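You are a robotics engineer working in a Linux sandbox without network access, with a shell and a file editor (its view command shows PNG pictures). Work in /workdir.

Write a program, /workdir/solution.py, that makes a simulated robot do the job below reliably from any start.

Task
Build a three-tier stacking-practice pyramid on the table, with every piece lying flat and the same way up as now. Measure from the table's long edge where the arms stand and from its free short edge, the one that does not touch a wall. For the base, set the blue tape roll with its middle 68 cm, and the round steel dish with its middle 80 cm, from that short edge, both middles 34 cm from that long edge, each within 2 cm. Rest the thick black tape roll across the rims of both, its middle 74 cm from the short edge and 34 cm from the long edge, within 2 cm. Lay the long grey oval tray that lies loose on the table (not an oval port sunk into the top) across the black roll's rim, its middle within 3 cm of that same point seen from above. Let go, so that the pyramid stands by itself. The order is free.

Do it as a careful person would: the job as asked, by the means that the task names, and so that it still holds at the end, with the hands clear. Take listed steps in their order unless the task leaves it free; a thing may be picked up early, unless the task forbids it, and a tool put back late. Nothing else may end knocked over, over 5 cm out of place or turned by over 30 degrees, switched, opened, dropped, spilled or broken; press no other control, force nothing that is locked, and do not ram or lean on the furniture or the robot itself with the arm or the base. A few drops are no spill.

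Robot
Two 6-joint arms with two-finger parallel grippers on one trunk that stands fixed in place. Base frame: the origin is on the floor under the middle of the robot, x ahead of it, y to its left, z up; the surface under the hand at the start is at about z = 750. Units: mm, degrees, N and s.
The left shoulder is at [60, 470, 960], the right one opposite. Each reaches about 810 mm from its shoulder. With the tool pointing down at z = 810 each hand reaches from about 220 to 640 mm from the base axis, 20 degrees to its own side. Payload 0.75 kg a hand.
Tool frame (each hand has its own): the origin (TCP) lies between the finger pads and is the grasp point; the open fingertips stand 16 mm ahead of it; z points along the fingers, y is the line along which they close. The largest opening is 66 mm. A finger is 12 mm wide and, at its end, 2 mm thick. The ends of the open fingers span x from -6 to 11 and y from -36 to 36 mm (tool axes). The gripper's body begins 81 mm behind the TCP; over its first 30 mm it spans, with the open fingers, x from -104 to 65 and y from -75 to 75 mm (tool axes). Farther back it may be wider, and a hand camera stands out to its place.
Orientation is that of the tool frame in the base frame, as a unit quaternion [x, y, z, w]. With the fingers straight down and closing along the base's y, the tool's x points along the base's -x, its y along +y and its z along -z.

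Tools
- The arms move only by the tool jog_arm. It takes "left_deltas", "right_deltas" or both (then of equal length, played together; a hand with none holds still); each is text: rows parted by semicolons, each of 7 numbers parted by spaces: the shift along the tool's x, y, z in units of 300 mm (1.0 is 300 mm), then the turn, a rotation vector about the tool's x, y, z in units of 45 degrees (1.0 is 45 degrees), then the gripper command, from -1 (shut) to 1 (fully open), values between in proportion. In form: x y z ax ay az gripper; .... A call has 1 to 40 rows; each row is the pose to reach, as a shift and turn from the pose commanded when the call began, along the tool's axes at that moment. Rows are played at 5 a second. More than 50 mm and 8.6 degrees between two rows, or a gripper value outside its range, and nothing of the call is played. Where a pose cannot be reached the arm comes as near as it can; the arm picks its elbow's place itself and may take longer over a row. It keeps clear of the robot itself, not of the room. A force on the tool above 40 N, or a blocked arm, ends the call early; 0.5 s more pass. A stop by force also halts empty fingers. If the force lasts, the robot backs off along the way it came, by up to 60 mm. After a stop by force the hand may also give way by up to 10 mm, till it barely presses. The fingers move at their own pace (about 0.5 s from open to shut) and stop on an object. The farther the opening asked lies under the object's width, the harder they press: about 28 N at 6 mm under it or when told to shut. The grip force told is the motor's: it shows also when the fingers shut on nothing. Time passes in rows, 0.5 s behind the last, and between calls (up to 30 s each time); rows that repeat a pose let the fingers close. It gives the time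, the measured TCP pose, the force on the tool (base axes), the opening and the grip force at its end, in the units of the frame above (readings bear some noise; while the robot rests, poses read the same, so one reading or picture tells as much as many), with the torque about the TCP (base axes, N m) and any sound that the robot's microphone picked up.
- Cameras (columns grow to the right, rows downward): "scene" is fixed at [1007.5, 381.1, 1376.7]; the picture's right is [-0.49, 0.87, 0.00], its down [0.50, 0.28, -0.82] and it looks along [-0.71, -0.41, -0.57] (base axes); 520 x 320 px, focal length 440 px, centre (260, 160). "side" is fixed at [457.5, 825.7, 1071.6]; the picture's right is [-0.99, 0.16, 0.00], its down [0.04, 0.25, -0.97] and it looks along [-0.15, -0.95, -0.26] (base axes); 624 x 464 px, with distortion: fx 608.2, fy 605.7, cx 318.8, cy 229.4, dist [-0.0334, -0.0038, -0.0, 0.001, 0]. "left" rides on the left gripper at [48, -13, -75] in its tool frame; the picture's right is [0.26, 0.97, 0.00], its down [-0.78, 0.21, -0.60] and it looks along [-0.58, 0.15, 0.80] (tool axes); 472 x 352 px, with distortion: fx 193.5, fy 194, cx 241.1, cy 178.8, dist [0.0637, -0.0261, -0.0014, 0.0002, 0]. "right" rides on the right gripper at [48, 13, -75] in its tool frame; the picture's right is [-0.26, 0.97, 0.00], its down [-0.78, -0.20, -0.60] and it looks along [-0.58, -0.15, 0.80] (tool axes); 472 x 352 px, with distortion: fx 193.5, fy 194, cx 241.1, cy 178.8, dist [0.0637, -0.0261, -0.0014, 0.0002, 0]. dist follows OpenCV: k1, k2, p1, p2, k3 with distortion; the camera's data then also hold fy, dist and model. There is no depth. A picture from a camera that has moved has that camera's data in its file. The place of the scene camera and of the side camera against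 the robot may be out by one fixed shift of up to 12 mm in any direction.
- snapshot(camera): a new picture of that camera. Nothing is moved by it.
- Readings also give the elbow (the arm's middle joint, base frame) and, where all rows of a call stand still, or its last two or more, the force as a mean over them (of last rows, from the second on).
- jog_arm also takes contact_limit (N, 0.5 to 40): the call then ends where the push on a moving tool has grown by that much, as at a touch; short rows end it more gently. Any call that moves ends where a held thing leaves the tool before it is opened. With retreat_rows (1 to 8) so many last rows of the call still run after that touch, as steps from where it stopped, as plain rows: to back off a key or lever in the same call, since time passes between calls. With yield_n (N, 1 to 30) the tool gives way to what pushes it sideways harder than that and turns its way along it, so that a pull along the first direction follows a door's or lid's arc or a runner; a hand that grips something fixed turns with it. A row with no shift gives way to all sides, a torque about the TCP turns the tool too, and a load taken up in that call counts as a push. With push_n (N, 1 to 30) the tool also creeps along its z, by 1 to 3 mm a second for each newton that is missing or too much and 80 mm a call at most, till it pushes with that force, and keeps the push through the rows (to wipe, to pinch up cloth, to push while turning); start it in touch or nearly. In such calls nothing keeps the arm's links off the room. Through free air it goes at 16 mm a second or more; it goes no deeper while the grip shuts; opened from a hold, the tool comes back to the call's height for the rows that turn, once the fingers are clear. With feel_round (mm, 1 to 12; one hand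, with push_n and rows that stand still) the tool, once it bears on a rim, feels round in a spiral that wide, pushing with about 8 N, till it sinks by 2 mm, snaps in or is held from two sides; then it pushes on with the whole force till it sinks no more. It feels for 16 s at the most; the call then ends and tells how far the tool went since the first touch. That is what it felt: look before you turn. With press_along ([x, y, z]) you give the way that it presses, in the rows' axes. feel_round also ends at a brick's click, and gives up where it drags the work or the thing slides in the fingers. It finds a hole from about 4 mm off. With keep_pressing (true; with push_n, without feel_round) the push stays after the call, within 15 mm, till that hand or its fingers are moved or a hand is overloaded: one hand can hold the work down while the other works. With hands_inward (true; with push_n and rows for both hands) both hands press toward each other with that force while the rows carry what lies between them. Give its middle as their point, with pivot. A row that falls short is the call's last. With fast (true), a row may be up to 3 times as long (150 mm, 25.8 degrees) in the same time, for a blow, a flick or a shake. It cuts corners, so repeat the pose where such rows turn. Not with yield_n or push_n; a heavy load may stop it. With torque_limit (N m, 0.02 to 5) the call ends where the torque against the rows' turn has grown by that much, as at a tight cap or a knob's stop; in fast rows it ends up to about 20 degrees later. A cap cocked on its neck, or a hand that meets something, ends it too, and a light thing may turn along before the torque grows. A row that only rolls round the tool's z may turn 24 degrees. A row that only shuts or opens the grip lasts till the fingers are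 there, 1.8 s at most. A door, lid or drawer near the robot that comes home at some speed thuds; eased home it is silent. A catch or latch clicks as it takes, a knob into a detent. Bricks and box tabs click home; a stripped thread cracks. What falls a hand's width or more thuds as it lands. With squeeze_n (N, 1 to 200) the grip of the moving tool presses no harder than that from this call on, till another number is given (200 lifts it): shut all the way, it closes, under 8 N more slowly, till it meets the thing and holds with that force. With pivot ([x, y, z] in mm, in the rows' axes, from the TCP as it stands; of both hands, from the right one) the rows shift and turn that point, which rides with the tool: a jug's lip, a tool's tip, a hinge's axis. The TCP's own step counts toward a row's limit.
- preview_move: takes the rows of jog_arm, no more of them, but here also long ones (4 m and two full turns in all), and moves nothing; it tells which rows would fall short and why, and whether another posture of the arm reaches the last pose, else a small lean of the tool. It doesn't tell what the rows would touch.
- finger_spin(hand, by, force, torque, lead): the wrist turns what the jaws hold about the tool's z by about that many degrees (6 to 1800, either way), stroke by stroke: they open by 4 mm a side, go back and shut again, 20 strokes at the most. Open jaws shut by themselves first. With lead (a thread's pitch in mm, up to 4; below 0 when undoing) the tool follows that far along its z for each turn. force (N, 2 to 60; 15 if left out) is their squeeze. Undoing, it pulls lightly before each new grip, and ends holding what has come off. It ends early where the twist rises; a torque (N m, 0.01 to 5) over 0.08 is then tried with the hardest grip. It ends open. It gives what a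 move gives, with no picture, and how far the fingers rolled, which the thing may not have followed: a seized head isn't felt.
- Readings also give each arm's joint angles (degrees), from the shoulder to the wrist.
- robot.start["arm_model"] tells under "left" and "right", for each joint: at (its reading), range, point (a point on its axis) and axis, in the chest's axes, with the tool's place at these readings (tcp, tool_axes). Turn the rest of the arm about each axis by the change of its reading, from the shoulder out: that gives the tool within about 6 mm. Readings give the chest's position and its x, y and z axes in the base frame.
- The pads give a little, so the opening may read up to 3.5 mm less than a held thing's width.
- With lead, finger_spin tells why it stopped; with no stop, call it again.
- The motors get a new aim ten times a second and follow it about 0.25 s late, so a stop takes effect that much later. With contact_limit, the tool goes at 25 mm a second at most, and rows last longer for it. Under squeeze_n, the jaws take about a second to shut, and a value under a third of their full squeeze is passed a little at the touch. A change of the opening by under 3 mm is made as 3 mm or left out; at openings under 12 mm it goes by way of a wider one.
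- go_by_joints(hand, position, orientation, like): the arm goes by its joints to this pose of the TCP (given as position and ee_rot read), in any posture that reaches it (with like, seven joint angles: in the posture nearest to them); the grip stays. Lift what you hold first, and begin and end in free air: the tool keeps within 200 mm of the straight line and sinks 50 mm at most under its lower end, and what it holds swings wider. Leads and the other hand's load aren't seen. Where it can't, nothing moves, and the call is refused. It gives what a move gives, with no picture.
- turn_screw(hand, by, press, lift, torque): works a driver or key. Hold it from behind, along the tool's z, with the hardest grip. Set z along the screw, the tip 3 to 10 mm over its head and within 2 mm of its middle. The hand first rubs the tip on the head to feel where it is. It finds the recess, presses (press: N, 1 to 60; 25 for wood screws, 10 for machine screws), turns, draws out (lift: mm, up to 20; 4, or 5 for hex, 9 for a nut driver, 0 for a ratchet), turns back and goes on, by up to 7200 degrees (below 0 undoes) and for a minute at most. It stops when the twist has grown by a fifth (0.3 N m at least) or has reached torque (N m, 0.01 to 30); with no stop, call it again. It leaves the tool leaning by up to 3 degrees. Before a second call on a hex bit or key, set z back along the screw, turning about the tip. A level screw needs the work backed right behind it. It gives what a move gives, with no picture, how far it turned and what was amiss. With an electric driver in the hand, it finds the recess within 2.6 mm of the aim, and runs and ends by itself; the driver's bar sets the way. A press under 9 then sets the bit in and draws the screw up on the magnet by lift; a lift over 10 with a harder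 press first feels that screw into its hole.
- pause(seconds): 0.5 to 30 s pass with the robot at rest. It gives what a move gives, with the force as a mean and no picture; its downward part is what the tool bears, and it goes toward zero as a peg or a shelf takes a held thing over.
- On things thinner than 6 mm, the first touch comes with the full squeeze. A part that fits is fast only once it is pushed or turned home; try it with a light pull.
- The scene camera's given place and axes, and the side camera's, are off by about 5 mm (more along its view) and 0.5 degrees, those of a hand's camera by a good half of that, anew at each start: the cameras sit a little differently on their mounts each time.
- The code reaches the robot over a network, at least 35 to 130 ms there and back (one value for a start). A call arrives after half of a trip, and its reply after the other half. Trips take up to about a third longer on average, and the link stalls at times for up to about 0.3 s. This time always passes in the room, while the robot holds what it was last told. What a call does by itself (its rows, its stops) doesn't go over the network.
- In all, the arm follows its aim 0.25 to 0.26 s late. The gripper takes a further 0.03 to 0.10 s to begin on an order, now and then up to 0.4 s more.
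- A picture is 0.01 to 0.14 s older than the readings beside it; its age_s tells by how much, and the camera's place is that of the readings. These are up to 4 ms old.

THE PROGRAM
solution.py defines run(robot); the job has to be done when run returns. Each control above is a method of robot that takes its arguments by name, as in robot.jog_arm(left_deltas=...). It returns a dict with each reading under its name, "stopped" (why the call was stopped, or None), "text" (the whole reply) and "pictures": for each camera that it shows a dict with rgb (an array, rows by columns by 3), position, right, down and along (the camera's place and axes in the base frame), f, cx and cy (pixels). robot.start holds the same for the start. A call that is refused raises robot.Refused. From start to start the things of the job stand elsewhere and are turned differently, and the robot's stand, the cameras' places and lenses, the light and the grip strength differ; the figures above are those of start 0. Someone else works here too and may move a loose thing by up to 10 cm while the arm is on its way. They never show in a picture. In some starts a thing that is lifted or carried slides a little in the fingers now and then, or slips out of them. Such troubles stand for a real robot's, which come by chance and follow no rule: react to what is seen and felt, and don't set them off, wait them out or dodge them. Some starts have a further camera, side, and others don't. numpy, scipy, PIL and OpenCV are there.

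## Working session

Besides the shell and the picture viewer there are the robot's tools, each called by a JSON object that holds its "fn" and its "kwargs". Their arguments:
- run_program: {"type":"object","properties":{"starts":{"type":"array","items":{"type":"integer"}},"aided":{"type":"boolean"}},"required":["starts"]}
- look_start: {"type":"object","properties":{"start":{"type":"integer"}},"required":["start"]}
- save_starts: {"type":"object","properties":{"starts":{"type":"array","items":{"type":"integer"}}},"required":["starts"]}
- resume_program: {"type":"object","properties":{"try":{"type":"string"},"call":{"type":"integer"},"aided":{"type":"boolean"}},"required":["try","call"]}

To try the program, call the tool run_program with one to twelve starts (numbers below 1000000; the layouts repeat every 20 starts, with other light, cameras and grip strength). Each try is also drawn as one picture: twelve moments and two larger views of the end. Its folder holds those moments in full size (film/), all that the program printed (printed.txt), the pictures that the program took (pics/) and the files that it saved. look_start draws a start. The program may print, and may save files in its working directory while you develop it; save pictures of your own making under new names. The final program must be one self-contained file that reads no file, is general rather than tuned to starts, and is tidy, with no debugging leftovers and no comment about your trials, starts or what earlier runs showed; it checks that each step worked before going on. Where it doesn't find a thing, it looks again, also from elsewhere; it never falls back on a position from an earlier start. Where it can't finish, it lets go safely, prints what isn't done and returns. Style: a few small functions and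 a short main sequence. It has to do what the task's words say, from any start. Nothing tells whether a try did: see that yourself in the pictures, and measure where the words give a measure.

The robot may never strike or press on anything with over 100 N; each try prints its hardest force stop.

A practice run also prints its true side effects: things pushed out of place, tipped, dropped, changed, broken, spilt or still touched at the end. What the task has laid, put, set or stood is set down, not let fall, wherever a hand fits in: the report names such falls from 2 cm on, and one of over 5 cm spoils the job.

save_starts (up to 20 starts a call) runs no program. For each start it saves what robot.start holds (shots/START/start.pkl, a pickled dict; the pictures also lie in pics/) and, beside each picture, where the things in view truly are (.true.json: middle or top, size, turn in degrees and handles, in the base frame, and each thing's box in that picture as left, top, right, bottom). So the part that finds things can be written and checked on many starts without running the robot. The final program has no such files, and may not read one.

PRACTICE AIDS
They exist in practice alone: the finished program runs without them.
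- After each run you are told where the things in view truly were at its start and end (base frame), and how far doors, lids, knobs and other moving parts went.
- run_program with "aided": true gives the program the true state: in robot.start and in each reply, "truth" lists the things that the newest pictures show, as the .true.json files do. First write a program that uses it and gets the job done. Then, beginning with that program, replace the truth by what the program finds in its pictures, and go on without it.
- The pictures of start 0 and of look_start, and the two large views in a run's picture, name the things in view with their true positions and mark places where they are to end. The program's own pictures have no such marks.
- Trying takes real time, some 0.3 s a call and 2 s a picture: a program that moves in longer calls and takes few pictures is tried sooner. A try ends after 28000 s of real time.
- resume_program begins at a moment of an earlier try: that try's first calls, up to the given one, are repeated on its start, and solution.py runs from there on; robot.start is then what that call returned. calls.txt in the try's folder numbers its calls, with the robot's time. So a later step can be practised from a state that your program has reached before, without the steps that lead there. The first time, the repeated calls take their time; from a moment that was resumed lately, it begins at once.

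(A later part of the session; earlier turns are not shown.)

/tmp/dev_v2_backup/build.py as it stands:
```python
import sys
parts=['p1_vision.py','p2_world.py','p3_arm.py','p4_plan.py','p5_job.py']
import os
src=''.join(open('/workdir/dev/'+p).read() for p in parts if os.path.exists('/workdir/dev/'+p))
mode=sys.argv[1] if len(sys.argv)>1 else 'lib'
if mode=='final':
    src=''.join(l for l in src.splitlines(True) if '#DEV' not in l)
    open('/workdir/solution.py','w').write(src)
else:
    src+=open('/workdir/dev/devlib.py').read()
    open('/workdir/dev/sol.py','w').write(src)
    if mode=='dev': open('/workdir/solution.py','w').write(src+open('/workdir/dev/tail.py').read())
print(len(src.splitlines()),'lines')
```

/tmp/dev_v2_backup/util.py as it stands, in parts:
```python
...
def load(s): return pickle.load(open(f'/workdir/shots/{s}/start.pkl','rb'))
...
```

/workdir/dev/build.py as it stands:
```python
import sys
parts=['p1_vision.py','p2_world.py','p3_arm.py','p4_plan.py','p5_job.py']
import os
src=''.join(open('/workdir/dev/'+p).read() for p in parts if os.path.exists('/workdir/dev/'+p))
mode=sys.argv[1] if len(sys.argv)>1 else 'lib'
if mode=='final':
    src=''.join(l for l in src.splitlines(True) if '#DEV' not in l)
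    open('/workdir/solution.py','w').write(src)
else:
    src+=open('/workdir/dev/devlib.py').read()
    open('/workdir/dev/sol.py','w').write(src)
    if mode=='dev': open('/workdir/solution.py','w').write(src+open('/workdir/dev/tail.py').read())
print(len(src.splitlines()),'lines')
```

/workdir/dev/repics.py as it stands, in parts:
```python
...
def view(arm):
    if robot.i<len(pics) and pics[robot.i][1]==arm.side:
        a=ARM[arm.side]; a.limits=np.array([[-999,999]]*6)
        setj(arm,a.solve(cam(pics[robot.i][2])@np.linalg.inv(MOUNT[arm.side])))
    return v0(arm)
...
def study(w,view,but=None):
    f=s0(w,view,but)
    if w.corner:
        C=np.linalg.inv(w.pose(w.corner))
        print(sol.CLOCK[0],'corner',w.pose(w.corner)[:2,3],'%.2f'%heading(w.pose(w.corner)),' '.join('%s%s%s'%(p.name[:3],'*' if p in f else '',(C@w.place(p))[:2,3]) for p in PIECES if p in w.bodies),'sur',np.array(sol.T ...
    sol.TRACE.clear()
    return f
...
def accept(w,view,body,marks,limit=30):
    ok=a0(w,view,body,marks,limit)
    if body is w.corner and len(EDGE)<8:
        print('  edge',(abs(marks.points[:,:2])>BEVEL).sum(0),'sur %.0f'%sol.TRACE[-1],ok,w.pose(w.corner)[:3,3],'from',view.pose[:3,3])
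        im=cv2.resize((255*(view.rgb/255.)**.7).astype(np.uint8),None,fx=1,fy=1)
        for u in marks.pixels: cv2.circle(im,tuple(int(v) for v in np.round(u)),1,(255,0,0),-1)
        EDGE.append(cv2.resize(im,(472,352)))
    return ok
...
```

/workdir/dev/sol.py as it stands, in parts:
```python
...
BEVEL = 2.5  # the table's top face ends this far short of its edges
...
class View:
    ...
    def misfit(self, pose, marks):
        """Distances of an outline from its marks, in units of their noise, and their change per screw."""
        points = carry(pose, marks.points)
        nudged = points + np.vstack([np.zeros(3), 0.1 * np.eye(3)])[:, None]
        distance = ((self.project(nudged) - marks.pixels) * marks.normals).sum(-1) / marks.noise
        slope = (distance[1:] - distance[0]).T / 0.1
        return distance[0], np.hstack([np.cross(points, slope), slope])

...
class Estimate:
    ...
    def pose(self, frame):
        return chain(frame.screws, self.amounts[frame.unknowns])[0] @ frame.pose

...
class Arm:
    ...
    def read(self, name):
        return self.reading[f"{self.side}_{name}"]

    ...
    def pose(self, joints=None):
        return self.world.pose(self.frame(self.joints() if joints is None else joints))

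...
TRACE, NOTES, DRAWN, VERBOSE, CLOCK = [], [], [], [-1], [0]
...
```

```bash
cd /workdir && cat dev/p4_plan.py dev/p5_job.py
```

```text
# ---------------------------------------------------------------- planning

# The grip is the tool's pose in the piece's frame; the spot is the piece's next pose in the corner's frame.
Plan = namedtuple("Plan", "piece arm grip spot")


class Relief:
    """A map of the heights of all that a hand has to keep clear of, with a piece that it takes from `place`."""

    CELL, CLUTTER = 4, 45
    GRID = table_points(np.arange(0, 900, CELL), np.arange(-700, 700, CELL))

    def __init__(self, world, piece, place):
        free = world.bare_table(self.GRID) | (beside(piece, place, self.GRID) < 15)
        heights = TABLE_Z + self.CLUTTER * (1.0 - cv2.morphologyEx(free, cv2.MORPH_CLOSE, np.ones((3, 3))))
        heights[self.GRID[..., 0] < PLINTH[1, 0]] = PLINTH[1, 2] + 5
        for other, pose in sorted(world.places(piece).items(), key=lambda item: top(*item)):
            heights[beside(other, pose, self.GRID) < 2] = top(other, pose)
        self.heights = cv2.dilate(heights, np.ones((3, 3)))

    def clearance(self, poses, points):
        """For each pose, how far the lowest of the points that it carries is above what stands there."""
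        points = carry_all(poses, points)
        cells = np.int32(np.round((points[..., 1::-1] - self.GRID[0, 0, 1::-1]) / self.CELL))
        rows, columns = np.moveaxis(np.clip(cells, 0, np.subtract(self.heights.shape, 1)), -1, 0)
        return (points[..., 2] - self.heights[rows, columns]).min(1)


def overhead(arm, tool):
    """The pose, back along the fingers and in easy reach, from which a hand closes in and to which it withdraws."""
    pose = backed(tool, max(40, (tool[2, 3] - TABLE_Z - 180) / tool[2, 2]))
    line = carry(pose, arm.wrist) - arm.shoulder
    return pose_of(line * [1, 1, 0] * min(arm.EASY_REACH / np.linalg.norm(line) - 1, 0)) @ pose


def grips(piece):
    """Ways to pinch a piece's wall, leaning along it more or less, with the cost of each."""
    poses, costs = [], []
    wall = zip(*oval(piece.wall, piece.half, piece.height - piece.depth / 2, 11))
    for (point, normal), side, lean in product(wall, (0, 180), (0, 10, 20, 30, 40)):
        off_centre = abs(point[0]) if piece.half else 0
        if off_centre < 15:  # held farther from its middle, a long piece swings about the pinch
            pinch = pose_of(point) @ turn("z", np.degrees(np.arctan2(-normal[0], normal[1]))) @ turn("x", -piece.flare)
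            poses.append(pinch @ turn("z", side) @ turn("y", 180 - lean) @ pose_of(-pinch_point(piece)))
            costs.append(lean + lean ** 2 / 100 + off_centre)
    return np.array(poses), np.array(costs)


def strain(arm, relief, piece, tools):
    """The cost of having the open hand at each pose; infinite where it has no room or cannot reach."""
    stretch = arm.stretch(raised(tools, 45))
    outward = tools[:, :2, 3] - arm.shoulder[:2]
    facing = -(tools[:, :2, 0] * outward).sum(1) / np.linalg.norm(outward, axis=1)
    cost = np.maximum(stretch - 500, 0) ** 2 / 250 + np.maximum(stretch - arm.EASY_REACH, 0) ** 2 / 15
    cost = np.where((stretch > arm.REACH) | (facing < -0.85), np.inf, cost + 3 * (1 - facing))
    for grow, price in ((0, np.inf), (10, 15)):
        open_to = np.isfinite(cost)
        cost[open_to] += np.where(relief.clearance(tools[open_to], hand_points(piece.opening, grow)) < 1, price, 0)
    return cost


def feasible(arm, grip, ends):
    """Whether an arm reaches both ends of a move and the poses above them, without a half turn of a joint."""
    height = max(end[2, 3] for end in ends) + 60
    try:
        postures = [arm.solve(tool) for end in ends
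                    for tool in (end @ grip, overhead(arm, end @ grip), raised(end, height - end[2, 3]) @ grip)]
    except Mishap:
        return False
    return np.ptp(postures, axis=0).max() < 170


def plan_move(world, relief, piece, goal, tried):
    """The easiest way to bring a piece to a goal with one hand, or None. Grips that were tried count as harder."""
    place, (poses, costs), options = world.place(piece), grips(piece), []
    for arm in world.arms:
        repeats = sum(np.linalg.norm(poses[:, :3, 3] - plan.grip[:3, 3], axis=1) < 20
                      for plan in tried if plan.piece is piece and plan.arm is arm)
        taking = costs + 20 * repeats + strain(arm, relief, piece, place @ poses)
        usable = np.isfinite(taking)
        for angle in range(-135, 136, 15) if usable.any() else ():
            target = goal @ turn("z", heading(place) + angle)
            total = taking[usable] + strain(arm, relief, piece, target @ poses[usable]) + abs(angle) / 20
            options += [(cost, arm, grip, target) for cost, grip in zip(total, poses[usable]) if cost < np.inf]
    for _, arm, grip, target in sorted(options, key=lambda option: option[0])[:60]:
        if feasible(arm, grip, (place, target)):
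            note('plan', piece.name, arm.side, 'cost %.0f' % _, 'tilt %.0f' % (180 - tilt(grip)), 'at', grip[:2, 3], 'turn %.0f' % (heading(np.linalg.inv(place) @ target)), 'r', arm.stretch(np.array([place, target]) @ grip), 'to', target[:3, 3])  #DEV
            return Plan(piece, arm, grip, world.as_spot(target))
    return None


def in_place(world, piece):
    """Whether a piece lies flat at its goal. One that bears another is not disturbed for a trifle."""
    if piece not in world.bodies or not world.corner:
        return False
    offset = np.linalg.inv(world.goal(piece)) @ world.place(piece)
    leeway = 14 if piece is TRAY or world.lying_on(piece) else 9
    return np.hypot(*offset[:2, 3]) < leeway and abs(offset[2, 3]) < 9 and tilt(offset) < 7


def in_the_way(world, piece):
    """The pieces that have to go before this one can be placed, the uppermost last."""
    strays = [other for other, place in world.places(piece).items()
              if not in_place(world, other) and overlap(piece, world.goal(piece), other, place, 8)]
    return sorted(world.lying_on(piece) + strays, key=lambda other: world.place(other)[2, 3])


def spare_places(world, relief, piece):
    """Free places on the table, clear of the pyramid's site, those in easy reach of both arms first."""
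    points = table_points(np.arange(240, 500, 20), np.arange(-300, 301, 20)).reshape(-1, 3)
    poses = np.array([pose_of(point) for point in sorted(points, key=lambda p: np.hypot(p[0] - 250, 2 * p[1]))])
    room = piece.radius + piece.half + 12
    free = relief.clearance(poses, np.vstack([oval(radius, 0, 1, 10)[0] for radius in np.linspace(10, room, 5)])) > 0
    for base in (BLUE, DISH):
        free &= beside(base, world.goal(base), poses[:, :3, 3]) > room + 15
    return poses[free][:12]


def next_plan(world, tried):
    """The next move: a piece to its goal, or else to a spare place, to clear the way or to change hands."""
    wrong = [piece for piece in PIECES if not in_place(world, piece)]
    piece = min(wrong, key=lambda piece: (piece.level, len(in_the_way(world, piece))))
    goals = [world.goal(piece)]
    if in_the_way(world, piece):
        piece, goals = in_the_way(world, piece)[-1], []
    while world.lying_on(piece):
        piece = world.lying_on(piece)[0]
    relief = Relief(world, piece, world.place(piece))
    for goal in [*goals, *spare_places(world, relief, piece)]:
        plan = plan_move(world, relief, piece, goal, tried)
        if plan:
            return plan
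    del world.bodies[piece]
    raise Mishap(f"no hand can get at the {piece.name}")


# ---------------------------------------------------------------- the job

def post(x, y, z, yaw, lean=0):
    """A pose to look from: the hand points down and leans toward the side that its camera faces."""
    return pose_of((x, y, z)) @ turn("z", yaw) @ turn("y", 180 - lean)


REST = {"left": post(340, 390, 1070, -80, 10), "right": post(340, -390, 1070, 80, 10)}
SITE_POSTS = {side: [post(320, 160 * sign, 1040, 0, -10), post(380, 120 * sign, 1020, -90 * sign),
                     post(400, 160 * sign, 1020, -10 * sign, 10)] for side, sign in (("left", 1), ("right", -1))}
CORNER_POSTS = [post(350, 400, 1080, 0, -10), post(330, 560, 1050, 70, 10),
                post(310, 640, 1050, 130, 15), post(280, 660, 950, 130, 22)]


def look_from(arm, pose, within=40):
    arm.go(pose, within)
    return arm.world.study(arm.view())


def look_round(arm, outward=0):
    """Look at the table from a hand's posts, ending at rest. Gives the pieces seen."""
    shift = pose_of([0, outward * np.sign(arm.shoulder[1]), 0])
    return set().union(*(look_from(arm, pose) for pose in (*shift @ SITE_POSTS[arm.side], REST[arm.side])))


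def survey(world):
    """Find the pieces and the table's corner, from enough sides to learn the errors of both arms."""
    left, right = world.arms
    world.study(world.scene_view())
    look_round(right)
    look_round(left)
    for shift in ((0, 0, 0), (-50, -40, 0), (60, 50, 0)):
        for pose in CORNER_POSTS:
            look_from(left, pose_of(shift) @ pose)
        if world.find_corner():
            left.go(REST["left"], 40)
            return
    raise Mishap("the table's corner was not found")


def find_pieces(world, seen):
    """Look until each piece has been seen: near its last place, then anywhere. One may be hidden under another."""
    covered = {piece: world.bodies[piece] for piece in world.bodies if world.lying_on(piece)}
    for outward in (0, 40, 220):
        for arm in (None, *world.arms):
            seen = seen | (look_round(arm, outward) if arm else world.study(world.scene_view()))
            if len(seen) == len(PIECES):
                return
        note('missing', [piece.name for piece in set(PIECES) - seen])  #DEV
        world.bodies = {piece: world.bodies[piece] for piece in seen}
    world.bodies = {**covered, **world.bodies}
    for piece in set(PIECES) - seen:
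        if piece not in covered or not world.lying_on(piece):
            raise Mishap(f"the {piece.name} is not to be seen")


def grasp(world, plan):
    """Close in on a piece's wall, looking again on the way, and pinch it."""
    piece, arm, grip, _ = plan
    planned = world.place(piece)

    def moved(limit):
        return (np.linalg.norm(difference(planned, world.place(piece)), axis=1) > (limit, 10)).any()

    def look(stand_off, within):
        if piece not in look_from(arm, stand_off, within) or moved(15):
            raise Mishap(f"the {piece.name} is not where it was")

    look(overhead(arm, planned @ grip), 15)
    look(backed(world.place(piece) @ grip, piece.depth + 28), 8)
    planned = world.place(piece)
    arm.set_opening(piece.opening)
    short = arm.go(planned @ grip, 2.5)
    world.study(arm.view())
    note('at grasp', *difference(world.place(piece) @ grip, arm.pose()))  #DEV
    if short > 7 or moved(10):
        raise Mishap(f"the fingers did not get round the {piece.name}")
    arm.set_opening(0)
    note('shut', arm.read('opening'), *difference(world.place(piece) @ grip, arm.pose()), arm.read('wrist_force'))  #DEV
    if not arm.holds():
        raise Mishap(f"the fingers shut beside the {piece.name}")


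def study_past_load(world, view, arm, piece):
    """Measure what a view shows beside the piece that a hand holds."""
    world.study(view.hiding([carry(arm.pose() @ arm.hold, hull_points(piece, 4))]), but=piece)


def look_at_load(world, arm, piece):
    """Measure how a held piece sits in the fingers: it may have turned and slid about the pinch."""
    if not arm.holds():
        raise Mishap(f"the {piece.name} has slipped out")
    view, tool = arm.view(), arm.pose()
    expected, screws = tool @ arm.hold, freedoms(tool @ pose_of(pinch_point(piece)), (6, 5, 2), (1.5, 1, 3.5))

    def merit(fit):
        change = np.linalg.norm(difference(expected, fit.pose))
        return fit.share + np.log1p(len(fit.marks.points)) / 10 - change / 150

    best = max((view.fit_piece(piece, expected, screws, (droop, swing, 0, 0, 0, slide))
                for droop, swing, slide in product((0, -1, 1, -2, 2), (0, -1.4, 1.4), (0, 1.7))), key=merit)
    pose, marks, share = best  #DEV
    note('load', '%.2f' % share, len(marks.points), *difference(expected, pose), 'tilt %.1f' % tilt(pose), arm.read('opening'), offset(world, piece, pose), 'truetilt', TRUE.get(TRUE_NAME[piece], {}).get('tilt'), TRUE.get(TRUE_NAME[piece], {}).get('foot_top_z'))  #DEV
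    if best.share > 0.55 and len(best.marks.points) > 14:
        arm.hold = np.linalg.inv(tool) @ best.pose
    EVENTS.append((CLOCK[0], 'load', piece.name, arm.side, arm.hold))  #DEV
    study_past_load(world, view, arm, piece)
    DRAWN.pop(); draw(world, view, (), [(piece, arm.pose() @ np.linalg.inv(tool) @ pose, (255, 255, 0))])  #DEV


def carry_over(world, relief, plan):
    """Bring the load above its spot in short legs, with a look at it before each, as low as the way allows."""
    piece, arm, _, spot = plan
    headroom = 30 + piece.half / 5  # more for a long piece, whose ends may dip
    for _ in range(12):
        look_at_load(world, arm, piece)
        start, target = arm.pose() @ arm.hold, world.at(spot)
        way = between(start, raised(target, start[2, 3] - target[2, 3]), 10, 5) @ np.linalg.inv(arm.hold)
        leg = np.array_split(way, len(way) // 13 + 1)[0]
        points = np.vstack([carry(arm.hold, hull_points(piece, 12)), hand_points(20)])
        rise = max(headroom - relief.clearance(leg, points).min(), 0)
        if rise > 5:
            arm.go(raised(arm.pose(), rise), 8)
        arm.go(raised(leg[-1], rise), 8)
        note('carried at %.0f' % (start[2, 3] + rise - TABLE_Z))  #DEV
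        if len(leg) == len(way):
            return
    raise Mishap(f"the {arm.side} hand does not get there")


def check_site(world, piece, target, before):
    """Make sure that no piece has left or entered the target since all lay as in `before`."""
    nearby = {other for other, place in before.items() if overlap(piece, target, other, place, 0)}
    for other, place in world.places().items():
        if other in nearby and np.linalg.norm(difference(before[other], place)[0]) > 12:
            raise Mishap(f"the {other.name} has moved")
        if other not in nearby and overlap(piece, target, other, place, -3):
            raise Mishap(f"the {other.name} is in the way")


def deliver(world, relief, plan):
    """Carry the load to its spot and lower it until it stands."""
    piece, arm, _, spot = plan
    before = world.places()
    carry_over(world, relief, plan)
    EVENTS.append((CLOCK[0] + 1, 'site', piece.name, arm.side, arm.hold))  #DEV
    study_past_load(world, world.scene_view(), arm, piece)
    look_at_load(world, arm, piece)
    check_site(world, piece, world.at(spot), before)
    arm.go(raised(world.at(spot), -2.5) @ np.linalg.inv(arm.hold), 2.5)
    EVENTS.append((CLOCK[0], 'put', piece.name, arm.side, spot))  #DEV
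    world.put(piece, world.at(spot))


def transfer(world, plan):
    """Take a piece and set it down: at its spot or, failing that, where it was or right below the hand."""
    piece, arm, _, _ = plan
    grasp(world, plan)
    origin = world.place(piece)
    arm.hold = np.linalg.inv(arm.pose()) @ origin
    EVENTS.append((CLOCK[0], 'take', piece.name, arm.side, arm.hold))  #DEV
    del world.bodies[piece]
    arm.go(raised(arm.pose(), 42), 8)
    for spot in (plan.spot, world.as_spot(origin)):
        try:
            deliver(world, Relief(world, piece, origin), plan._replace(spot=spot))
            return
        except Mishap as mishap:
            if not arm.holds():
                raise
            print(f"Putting the {piece.name} back: {mishap}.")
    gap = Relief(world, piece, origin).clearance(arm.pose()[None], carry(arm.hold, hull_points(piece)))[0]
    arm.go(raised(arm.pose(), -max(gap, 0)), 4)


def retreat(arm, pose, within):
    """A move away from things, which is taken up again after a stop."""
    for _ in range(3):
        with suppress(Mishap):
            arm.go(pose, within)
            return


def withdraw(world, plan):
    """Let go, draw the fingers out, look at the result and go to rest. Gives the pieces seen."""
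    piece, arm, _, _ = plan
    arm.set_opening(max(arm.opening, piece.opening))
    retreat(arm, backed(arm.pose(), piece.depth + 30), 12)
    arm.opening = WIDE_OPEN
    retreat(arm, overhead(arm, arm.pose()), 40)
    seen = world.study(arm.view())
    retreat(arm, REST[arm.side], 40)
    return seen


def build(world):
    """Move piece after piece until the pictures show all of them in place."""
    tried, seen = [], set()
    for _ in range(18):
        find_pieces(world, seen)
        compare(world)  #DEV
        if all(in_place(world, piece) for piece in PIECES):
            return
        plan = None
        try:
            plan = next_plan(world, tried)
            tried.append(plan)
            transfer(world, plan)
        except Mishap as mishap:
            print(f"Looking again: {mishap}.")
        seen = withdraw(world, plan) if plan else set().union(*map(look_round, world.arms))
    raise Mishap("too many attempts have failed")


def run(robot):
    world = World(robot)
    try:
        survey(world)
        build(world)
        print("The pyramid stands.")
    except (Mishap, robot.Refused) as mishap:
        undone = [piece.name for piece in PIECES if not in_place(world, piece)]
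        print(f"Stopped: {mishap}. Not in place: {', '.join(undone)}.")
```

```bash
cd /workdir && cat dev/devlib.py dev/tail.py dev/replay.py; ls runs | tail -40; ls runs/*/log.pkl | wc -l
```

```text
LOADS, EVENTS, OPT = [], [], {}
TRACE, NOTES, DRAWN, VERBOSE, CLOCK = [], [], [], [-1], [0]
np.set_printoptions(suppress=True, precision=1, linewidth=200)


def note(*args, level=0):
    text = '[%d] ' % CLOCK[0] + ' '.join(str(a) for a in args)
    NOTES.append(text)
    if level <= VERBOSE[0]:
        print(text)


def draw(world, view, found, extra=()):
    view.pose = world.pose(view.camera)
    im = (255 * (view.rgb / 255.) ** .7).astype(np.uint8)
    m = view.layers['clear'] < .5
    im[m] = im[m] // 4 * 3 + np.array([0, 30, 0], np.uint8)
    items = [(p, P, (255, 0, 0) if p in found else (0, 255, 255)) for p, P in world.places().items()] + list(extra)
    for p, P, col in items:
        for u in view.project(carry(P, np.vstack([o.points for o in piece_outlines(p)]))):
            u = np.int32(np.round(u))
            if 0 <= u[0] < im.shape[1] and 0 <= u[1] < im.shape[0]:
                im[u[1], u[0]] = col
    cv2.putText(im, str(CLOCK[0]), (3, im.shape[0] - 5), 0, .6, (255, 255, 0), 1)
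    DRAWN.append(im)


TRUE = {}
TRUE_NAME = {BLUE: 'masking tape', BLACK: 'duct tape', DISH: 'steel parts dish', TRAY: 'left cable port cover'}


def offset(world, p, P):
    if TRUE_NAME[p] in TRUE and 'left table side' in TRUE:
        top = TRUE['left table side']['top']
        c = carry(np.linalg.inv(world.pose(world.corner)) @ P, np.array([0, 0, p.height / 2]))
        return 'd%s' % np.round(c - (np.array(TRUE[TRUE_NAME[p]]['centre']) - [top[0] - 400, top[1] + 740, 750])).astype(int)
    return ''


def compare(world):
    out = []
    for p, P in world.places().items():
        e = (np.linalg.inv(world.goal(p)) @ P)[:3, 3]
        s = '%s %s t%.0f' % (p.name[:5], np.round(e).astype(int), tilt(P))
        out.append(s + ' ' + offset(world, p, P))
    note('state', ' | '.join(out))


class Logged:
    def __init__(self, robot):
        self.robot, self.start, self.Refused, self.log = robot, robot.start, robot.Refused, []
        self.remember(robot.start)

    def remember(self, reply):
        for t in reply.get('truth') or ():
            TRUE[t['name']] = t

    def __getattr__(self, name):
        def call(**kw):
            reply = getattr(self.robot, name)(**kw)
            self.log.append((name, kw, reply))
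            CLOCK[0] = len(self.log)
            self.remember(reply)
            return reply
        return call


_run = run


def run(robot):
    import pickle, time, traceback
    robot, t = Logged(robot), time.process_time()
    try:
        _run(robot)
    except Exception:
        traceback.print_exc()
        NOTES.append(traceback.format_exc())
    print('calls', len(robot.log), 'cpu %.0f' % (time.process_time() - t))
    pickle.dump((robot.start, robot.log), open('log.pkl', 'wb'))
    pickle.dump((LOADS, EVENTS), open('loads.pkl', 'wb'))
    open('notes.txt', 'w').write('\n'.join(NOTES) + '\n')
    ims = [cv2.resize(im, (472, 352)) if im.shape[1] != 472 else im for im in DRAWN]
    ims += [0 * ims[0]] * (-len(ims) % 16)
    for k in range(0, len(ims), 16):
        cv2.imwrite('m%d.jpg' % (k // 16), np.vstack([np.hstack(ims[k + 4 * r:k + 4 * r + 4]) for r in range(4)])[..., ::-1])
"""Replay a logged run offline as long as the calls match in kind."""
import sys,pickle,os
sys.path.insert(0,'/workdir/dev')
import sol
start,log=pickle.load(open(f'/workdir/runs/{sys.argv[1]}/log.pkl','rb'))
class End(BaseException): pass
class R:
    class Refused(Exception): pass
    def __init__(s): s.start=start; s.i=0; s.rem(start)
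    def rem(s,r):
        for t in r.get('truth') or (): sol.TRUE[t['name']]=t
    def __getattr__(s,name):
        def call(**kw):
            # skip or repeat moves so that pictures stay aligned
            if name=='snapshot':
                while s.i<len(log) and log[s.i][0]!='snapshot': s.i+=1
                if s.i>=len(log) or log[s.i][1]!=kw: raise End
            elif s.i>=len(log): raise End
            elif log[s.i][0]=='snapshot': return [l for l in log[:s.i] if l[0]!='snapshot'][-1][2]
            r=log[s.i][2]; s.i+=1; sol.CLOCK[0]=s.i; s.rem(r); return r
        return call
sol.VERBOSE[0]=int(sys.argv[2]) if len(sys.argv)>2 else 0
try: sol.run(R())
except End: print('end of log')
017_start5126
018_start5126
019_start5126
020_start5126
021_start5126
022_start5126
023_start5126
024_start201
024_start205
024_start3117
024_start327
024_start41
024_start5126
025_start6010
025_start6031
025_start6052
025_start6073
025_start6094
025_start6115
025_start6136
025_start6157
025_start6178
025_start6199
026_start6010
027_start6010
028_start6010
029_start12
029_start316
029_start6010
030_start7010
030_start7022
030_start7046
030_start7067
030_start7089
030_start7112
030_start7123
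030_start7145
030_start7176
030_start7198
031_start7176
68
```

```bash
cd /workdir && python dev/build.py lib && cd dev && time python repics.py 030_start7176 031_start7176 2>&1 | cut -c1-220 | head -50
```

```text
1133 lines
  edge [14  7] sur 26 True [160.5 736.  750. ] from [333.7 614.1 999.4]
  edge [21  8] sur 18 True [162.9 732.1 750. ] from [ 363.8  604.  1100.2]
  edge [33  8] sur 11 True [160.  733.5 750. ] from [ 317.1  505.9 1114.4]
  edge [24  7] sur 16 True [157.1 738.4 750. ] from [ 316.7  393.  1154.1]
35 corner [156.9 738.3] 0.02 blu*[ 213.9 -496.2] ste*[ 290.8 -802.4] bla*[  99.9 -657.2] ova*[  66.2 -895.6] sur [26. 18. 11. 16.  6.  6.  4.  4.]
38 corner [157.4 738.7] 0.04 blu*[ 213.4 -496.8] ste[ 290.2 -803. ] bla[  99.3 -657.6] ova[  65.4 -896.1] sur [4.]
40 corner [157.4 738.7] 0.04 blu[ 213.4 -496.8] ste[ 290.2 -803. ] bla[  99.3 -657.6] ova[  65.4 -896.1] sur []
Looking again: the blue tape roll is not where it was.
45 corner [157.4 739. ] 0.04 blu*[ 291.  -505.5] ste[ 290.1 -803.3] bla[  99.3 -657.9] ova[  65.4 -896.4] sur [1173.    3.]
48 corner [157.2 739. ] 0.04 blu*[ 291.4 -505.6] ste*[ 290.1 -803.4] bla*[  99.3 -658. ] ova*[  65.4 -896.5] sur [6. 6. 3. 4.]
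51 corner [157.2 739.1] 0.04 blu*[ 291.5 -505.8] ste[ 290.1 -803.5] bla[  99.2 -658.1] ova[  65.4 -896.6] sur [3.]
53 corner [157.1 739.2] 0.04 blu*[ 291.5 -505.7] ste[ 290.2 -803.5] bla[  99.3 -658.1] ova[  65.5 -896.7] sur [4.]
57 corner [157.  739.1] 0.04 blu*[ 291.5 -505.6] ste[ 290.3 -803.5] bla[  99.4 -658.1] ova[  65.6 -896.7] sur [4.]
60 corner [157.  739.1] 0.04 ste[ 290.3 -803.5] bla[  99.4 -658.1] ova[  65.6 -896.7] sur []
63 corner [157.  739.1] 0.04 ste[ 290.3 -803.5] bla[  99.4 -658.1] ova[  65.6 -896.7] sur []
65 corner [157.  739.1] 0.04 ste*[ 290.3 -803.5] bla[  99.4 -658.1] ova*[  65.7 -896.7] sur [5. 4.]
66 corner [157.  739.1] 0.04 ste[ 290.3 -803.5] bla[  99.4 -658.1] ova[  65.7 -896.7] sur []
73 corner [156.2 739.8] 0.05 blu*[ 343.  -684.4] ste[ 290.6 -803.6] bla[  99.8 -658.2] ova[  66.1 -896.9] sur [7.]
76 corner [156.  739.7] 0.05 blu*[ 342.8 -683.4] ste*[ 290.6 -803.8] bla*[  99.8 -658.3] ova*[  66.2 -897. ] sur [6. 6. 3. 4.]
78 corner [156.1 740.1] 0.05 blu*[ 342.  -683.2] ste*[ 290.8 -804. ] bla*[  99.9 -658.5] ova[  66.3 -897.3] sur [12.  4.  5.]
81 corner [155.6 740.2] 0.05 blu[ 342.  -683.2] ste*[ 290.8 -804. ] bla*[  99.9 -658.5] ova[  66.4 -897.3] sur [7. 3.]
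85 corner [155.5 740.1] 0.05 blu[ 342.  -683.3] ste*[ 290.8 -804. ] bla[  99.8 -658.5] ova[  66.2 -897.3] sur [11.]
89 corner [155.5 740.1] 0.05 blu[ 342.  -683.3] bla[  99.8 -658.5] ova[  66.2 -897.3] sur []
92 corner [155.6 740.2] 0.05 blu*[ 342.  -683.5] bla*[  99.8 -658.7] ova*[  66.3 -897.5] sur [6. 6. 4.]
93 corner [155.6 740.2] 0.05 blu[ 342.  -683.5] bla[  99.8 -658.7] ova[  66.3 -897.5] sur []
99 corner [155.3 740.5] 0.04 blu*[ 342.  -683.8] ste*[ 341.8 -802.9] bla*[  99.9 -658.7] ova[  66.5 -897.5] sur [4. 4. 3.]
101 corner [155.3 740.4] 0.04 blu*[ 342.1 -683.5] ste*[ 342.1 -802.8] bla*[  99.8 -658.7] ova*[  66.4 -897.5] sur [6. 5. 4. 5.]
diverged at (103, 'right') left
['[45] new body blue tape roll [448.8 233.8 749.9] tilt 0.1 flat score 0.62 least 0.72 sur 3']
['[31] corner guess [150. 746.]']
real	0m5.357s
user	0m7.486s
sys	0m0.128s
```

```bash
cd /workdir/dev && cat > /tmp/edgedbg.py <<'EOF'
import sys,re
src=open('/workdir/dev/repics.py').read()
src=src.replace("EDGE.append(cv2.resize(im,(472,352)))","EDGE.append(cv2.resize(im,(472,352))); print('    long',marks.points[abs(marks.points[:,1])>BEVEL][:,1], 'res',view.misfit(w.pose(w.corner),marks)[0][abs(marks.points[:,1])>BEVEL])")
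src=src.replace("print(sol.CLOCK[0],'corner'","0 and print(sol.CLOCK[0],'corner'")
exec(src)
EOF
PYTHONPATH=. python /tmp/edgedbg.py 030_start7176 031_start7176 | cut -c1-250; python -c "
import cv2
im=cv2.imread('/tmp/edge.png')[:352]
im=cv2.resize(im,None,fx=2,fy=2,interpolation=cv2.INTER_CUBIC)
import numpy as np
cv2.imwrite('/tmp/edge2.png',np.vstack([im[:,:1888],im[:,1888:]]))
"; PYTHONPATH=. python /tmp/edgedbg.py 031_start7176 031_start7176 | cut -c1-250
```

```text
Traceback (most recent call last):
  File "/tmp/edgedbg.py", line 5, in <module>
    exec(src)
    ~~~~^^^^^
  File "<string>", line 4, in <module>
  File "/workdir/dev/sol.py", line 12, in <module>
    import cv2
ModuleNotFoundError: No module named 'cv2'
Traceback (most recent call last):
  File "/tmp/edgedbg.py", line 5, in <module>
    exec(src)
    ~~~~^^^^^
  File "<string>", line 4, in <module>
  File "/workdir/dev/sol.py", line 12, in <module>
    import cv2
ModuleNotFoundError: No module named 'cv2'
```

View /tmp/edge2.png

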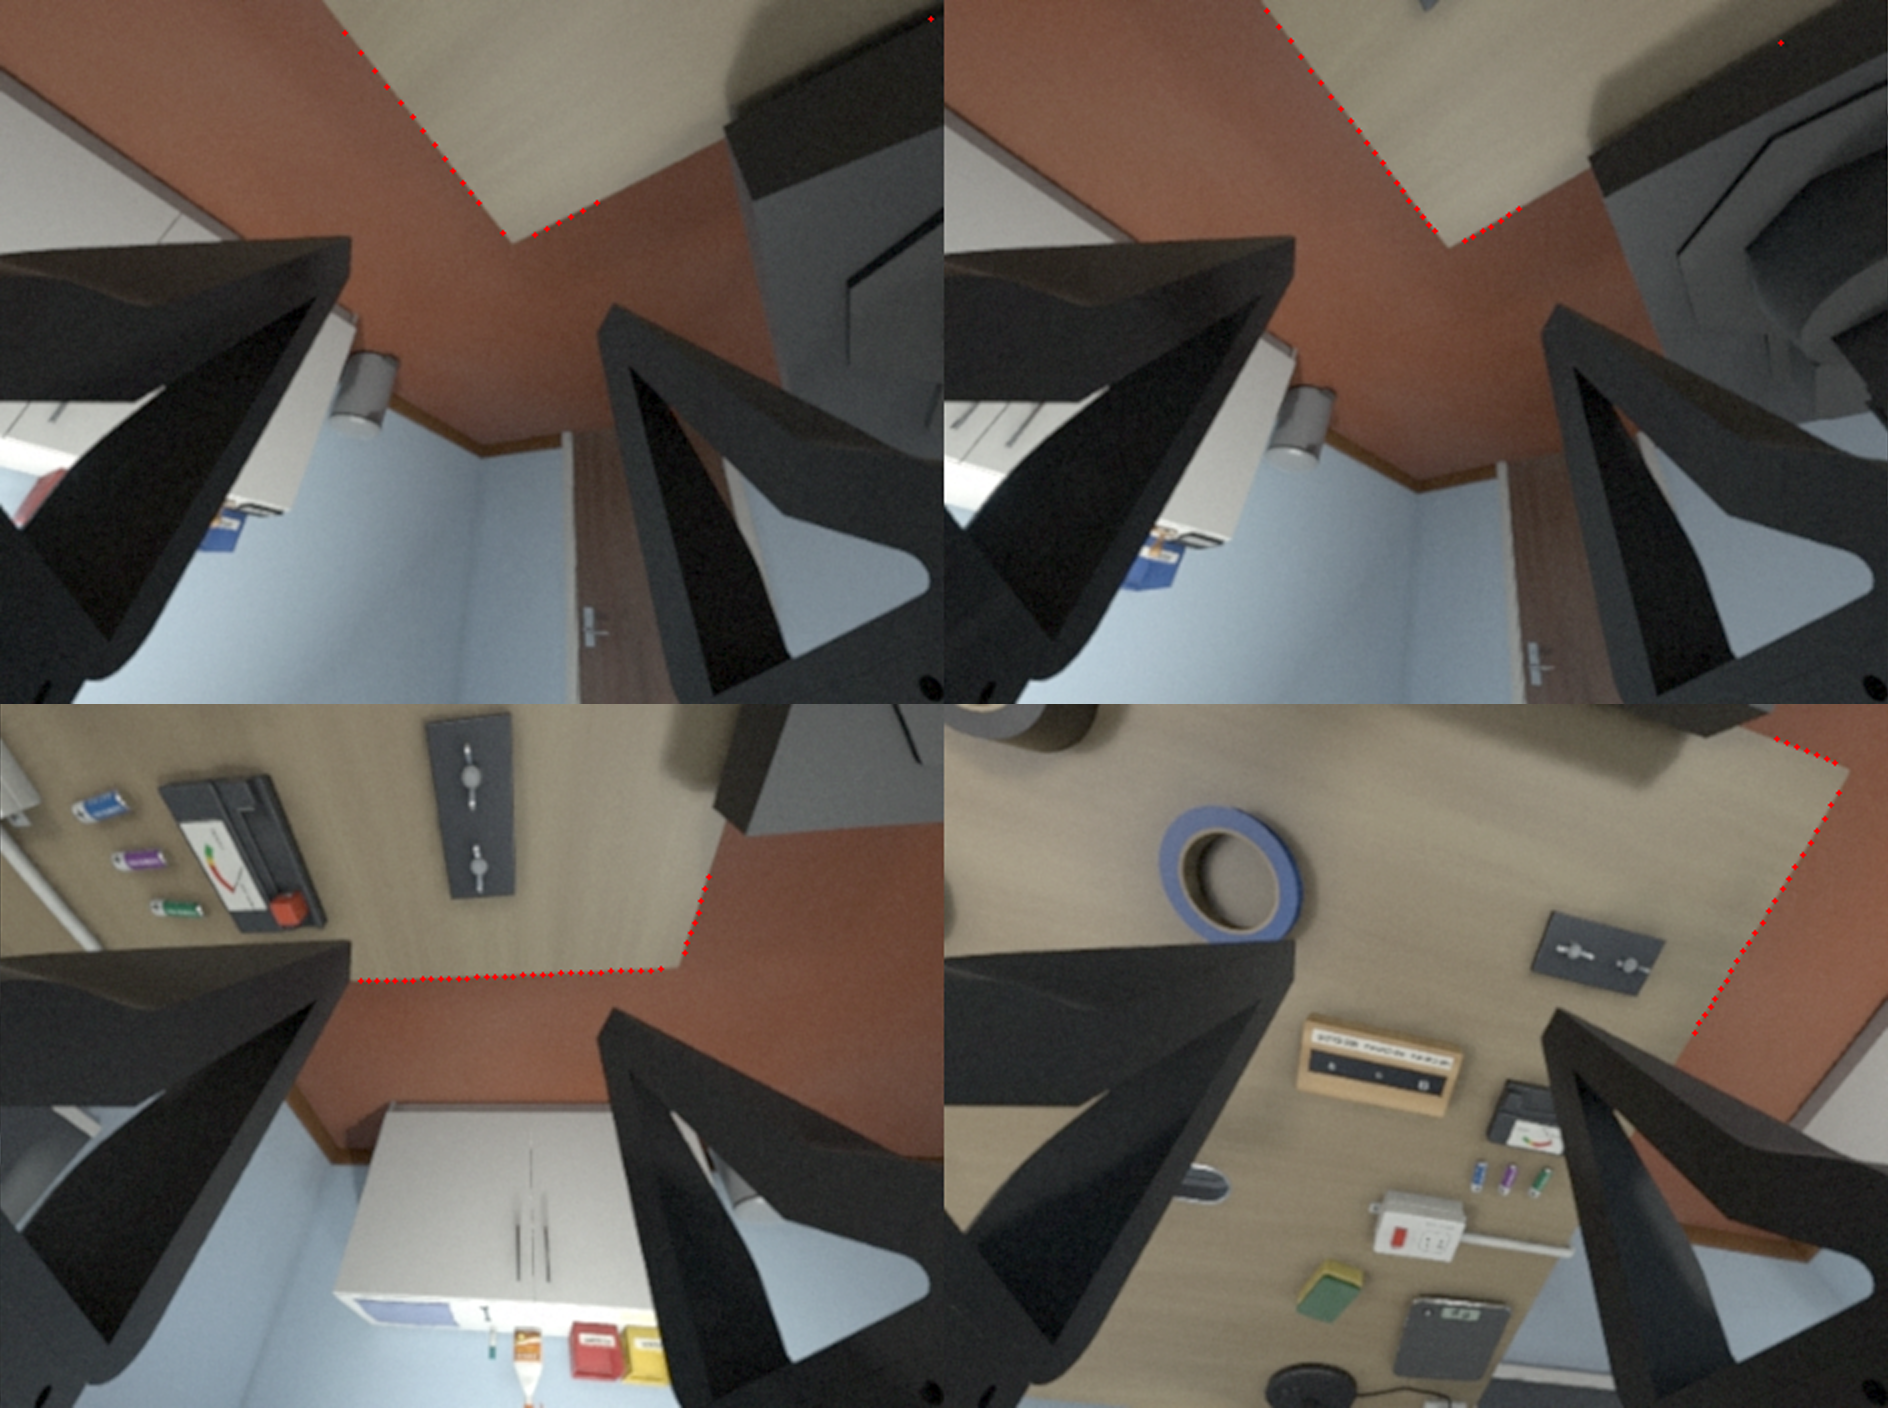

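```bash
cd /workdir/dev && sed -i '1a sys.path.insert(0,"/workdir/dev")' /tmp/edgedbg.py && python /tmp/edgedbg.py 030_start7176 031_start7176 | cut -c1-250; python /tmp/edgedbg.py 031_start7176 031_start7176 | cut -c1-250
```

```text
  edge [14  7] sur 26 True [160.5 736.  750. ] from [333.7 614.1 999.4]
    long [ -20.  -30.  -40.  -50.  -60.  -70. -240.] res [ 0.2 -0.1 -0.4 -0.7 -1.1 -1.4  2.8]
  edge [21  8] sur 18 True [162.9 732.1 750. ] from [ 363.8  604.  1100.2]
    long [ -20.  -30.  -40.  -50.  -60.  -70.  -80. -280.] res [-0.1 -0.5 -0.4 -0.8 -0.7 -1.  -0.9  3.6]
  edge [33  8] sur 11 True [160.  733.5 750. ] from [ 317.1  505.9 1114.4]
    long [-20. -30. -40. -50. -60. -70. -80. -90.] res [ 0.2  0.5 -0.  -0.6 -0.7  0.1 -0.5 -0.6]
  edge [24  7] sur 16 True [157.1 738.4 750. ] from [ 316.7  393.  1154.1]
    long [-20. -30. -40. -50. -60. -70. -80.] res [ 0.6  0.4  0.2 -0.  -0.6 -0.4 -0.6]
Looking again: the blue tape roll is not where it was.
diverged at (103, 'right') left
['[45] new body blue tape roll [448.8 233.8 749.9] tilt 0.1 flat score 0.62 least 0.72 sur 3']
['[31] corner guess [150. 746.]']
  edge [22 10] sur 1 True [153.5 745.  750. ] from [ 361.5  600.2 1105.5]
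    long [ -20.  -30.  -40.  -50.  -60.  -70.  -80.  -90. -100. -110.] res [ 0.   0.  -0.5  0.1 -0.4  0.1  0.6 -0.3  0.2  0.2]
  edge [34  9] sur 2 True [152.7 745.3 750. ] from [ 317.7  501.7 1118.1]
    long [ -20.  -30.  -40.  -50.  -60.  -70.  -80.  -90. -100.] res [-0.1  0.4 -0.1  0.4 -0.1 -0.5 -0.5  0.4 -0.1]
  edge [24  7] sur 2 True [151.8 748.1 750. ] from [ 317.3  389.2 1158.1]
    long [-20. -30. -40. -50. -60. -70. -80.] res [ 0.2  0.1  0.  -0.  -0.1 -0.1 -0.2]
[]
['[31] corner guess [153. 746.]']
```

```bash
cd /workdir/dev && cat errs.py; ls; ls ../runs/*/log.pkl | cut -d/ -f3 | tr '\n' ' '; echo; ls ../runs | wc -l; ls ../runs/030_start7176; nproc
```

```text
import pickle,glob,numpy as np,sys,re
np.set_printoptions(precision=1,suppress=True,linewidth=200)
N={'masking tape':60,'steel parts dish':-60,'duct tape':0,'left cable port cover':0};E=[];D=[]
for pat in sys.argv[1:]:
  for f in sorted(glob.glob('/workdir/runs/%s/log.pkl'%pat)):
    s,l=pickle.load(open(f,'rb'));T={}
    for r in [s]+[e[2] for e in l]:
        for t in r.get('truth') or ():T[t['name']]=t
    top=T['left table side']['top']
    E.append([np.array(T[n]['centre'][:2])-[top[0]-60,top[1]+y] for n,y in N.items()])
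    last=[x for x in open(f.replace('log.pkl','notes.txt')) if 'state' in x][-1]
    D.append(np.mean([np.array(m.split(),float) for m in re.findall(r'd\[(.*?)\]',last)],0))
E=np.array(E);D=np.array(D);print(len(E),'mean',E.mean(0).ravel(),'sd',E.std(0).ravel(),'max',np.linalg.norm(E,axis=2).max(0));print('estimate - truth',D.mean(0),D.std(0))
build.py
cal.py
cal_003_start0.pkl
cal_003_start15.pkl
cal_003_start7.pkl
cmdchk.py
d1.py
d2.py
d3.py
d4.py
d5.py
dbg.py
det.pkl
devlib.py
ds.pkl
ds.py
ds2.py
ds3.py
ds_stat.py
edges.py
errs.py
fa.py
false.pkl
feats.pkl
feats.py
final_v1.py
final_v2.py
final_v3.py
final_v4.py
fing.py
fing2.py
forces.py
geo.py
kin.py
lag.py
lag2.py
leads.py
leads2.py
m1.py
p1_vision.py
p2_world.py
p3_arm.py
p4_old.txt
p4_plan.py
p5_job.py
p5_old.txt
passive.py
pick.py
plinth.py
probe_base.py
pv.py
raw.py
repics.py
replay.py
slips.py
sol.py
surv.py
t_det.py
t_det2.py
t_false.py
t_load.py
t_plan.py
t_plan2.py
t_port.py
t_scene.py
t_world.py
tail.py
util.py
002_start0 003_start0 003_start15 003_start7 004_start0 005_start1 005_start2 005_start3 005_start4 005_start5 005_start6 006_start10 006_start11 006_start12 006_start13 006_start14 006_start7 006_start8 006_start9 009_start15 009_start16 009_start17 009_start18 009_start19 009_start27 009_start29 010_start40 010_start41 010_start42 010_start43 010_start44 010_start45 010_start46 010_start48 013_start200 013_start201 013_start3117 014_start12 014_start16 014_start18 014_start2 014_start200 014_start201 014_start203 014_start205 014_start3117 014_start41 015_start114 015_start12 015_start2 015_start203 015_start205 015_start306 015_start309 015_start316 015_start327 015_start41 023_start5126 024_start201 024_start205 024_start3117 024_start327 024_start41 024_start5126 029_start12 029_start316 029_start6010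 031_start7176 
131
calls.txt
film
film.png
pics
printed.txt
solution.py
2
```

```bash
cd /workdir && python - <<'EOF'
import json,glob
import numpy as np
T=[]
for f in sorted(glob.glob('shots/*/pics/000_scene.true.json')):
    d=json.load(open(f))
    d=d if isinstance(d,list) else d.get('things',d)
    for t in d:
        if t['name']=='left table side': T.append((t['top'][0]-400,t['top'][1]+740))
T=np.array(T); print(len(T),T.min(0),T.max(0),T.std(0))
EOF
ls shots | wc -l
```

```text
60 [100. 700.] [250. 850.] [39.60744879 43.22904116]
60
```

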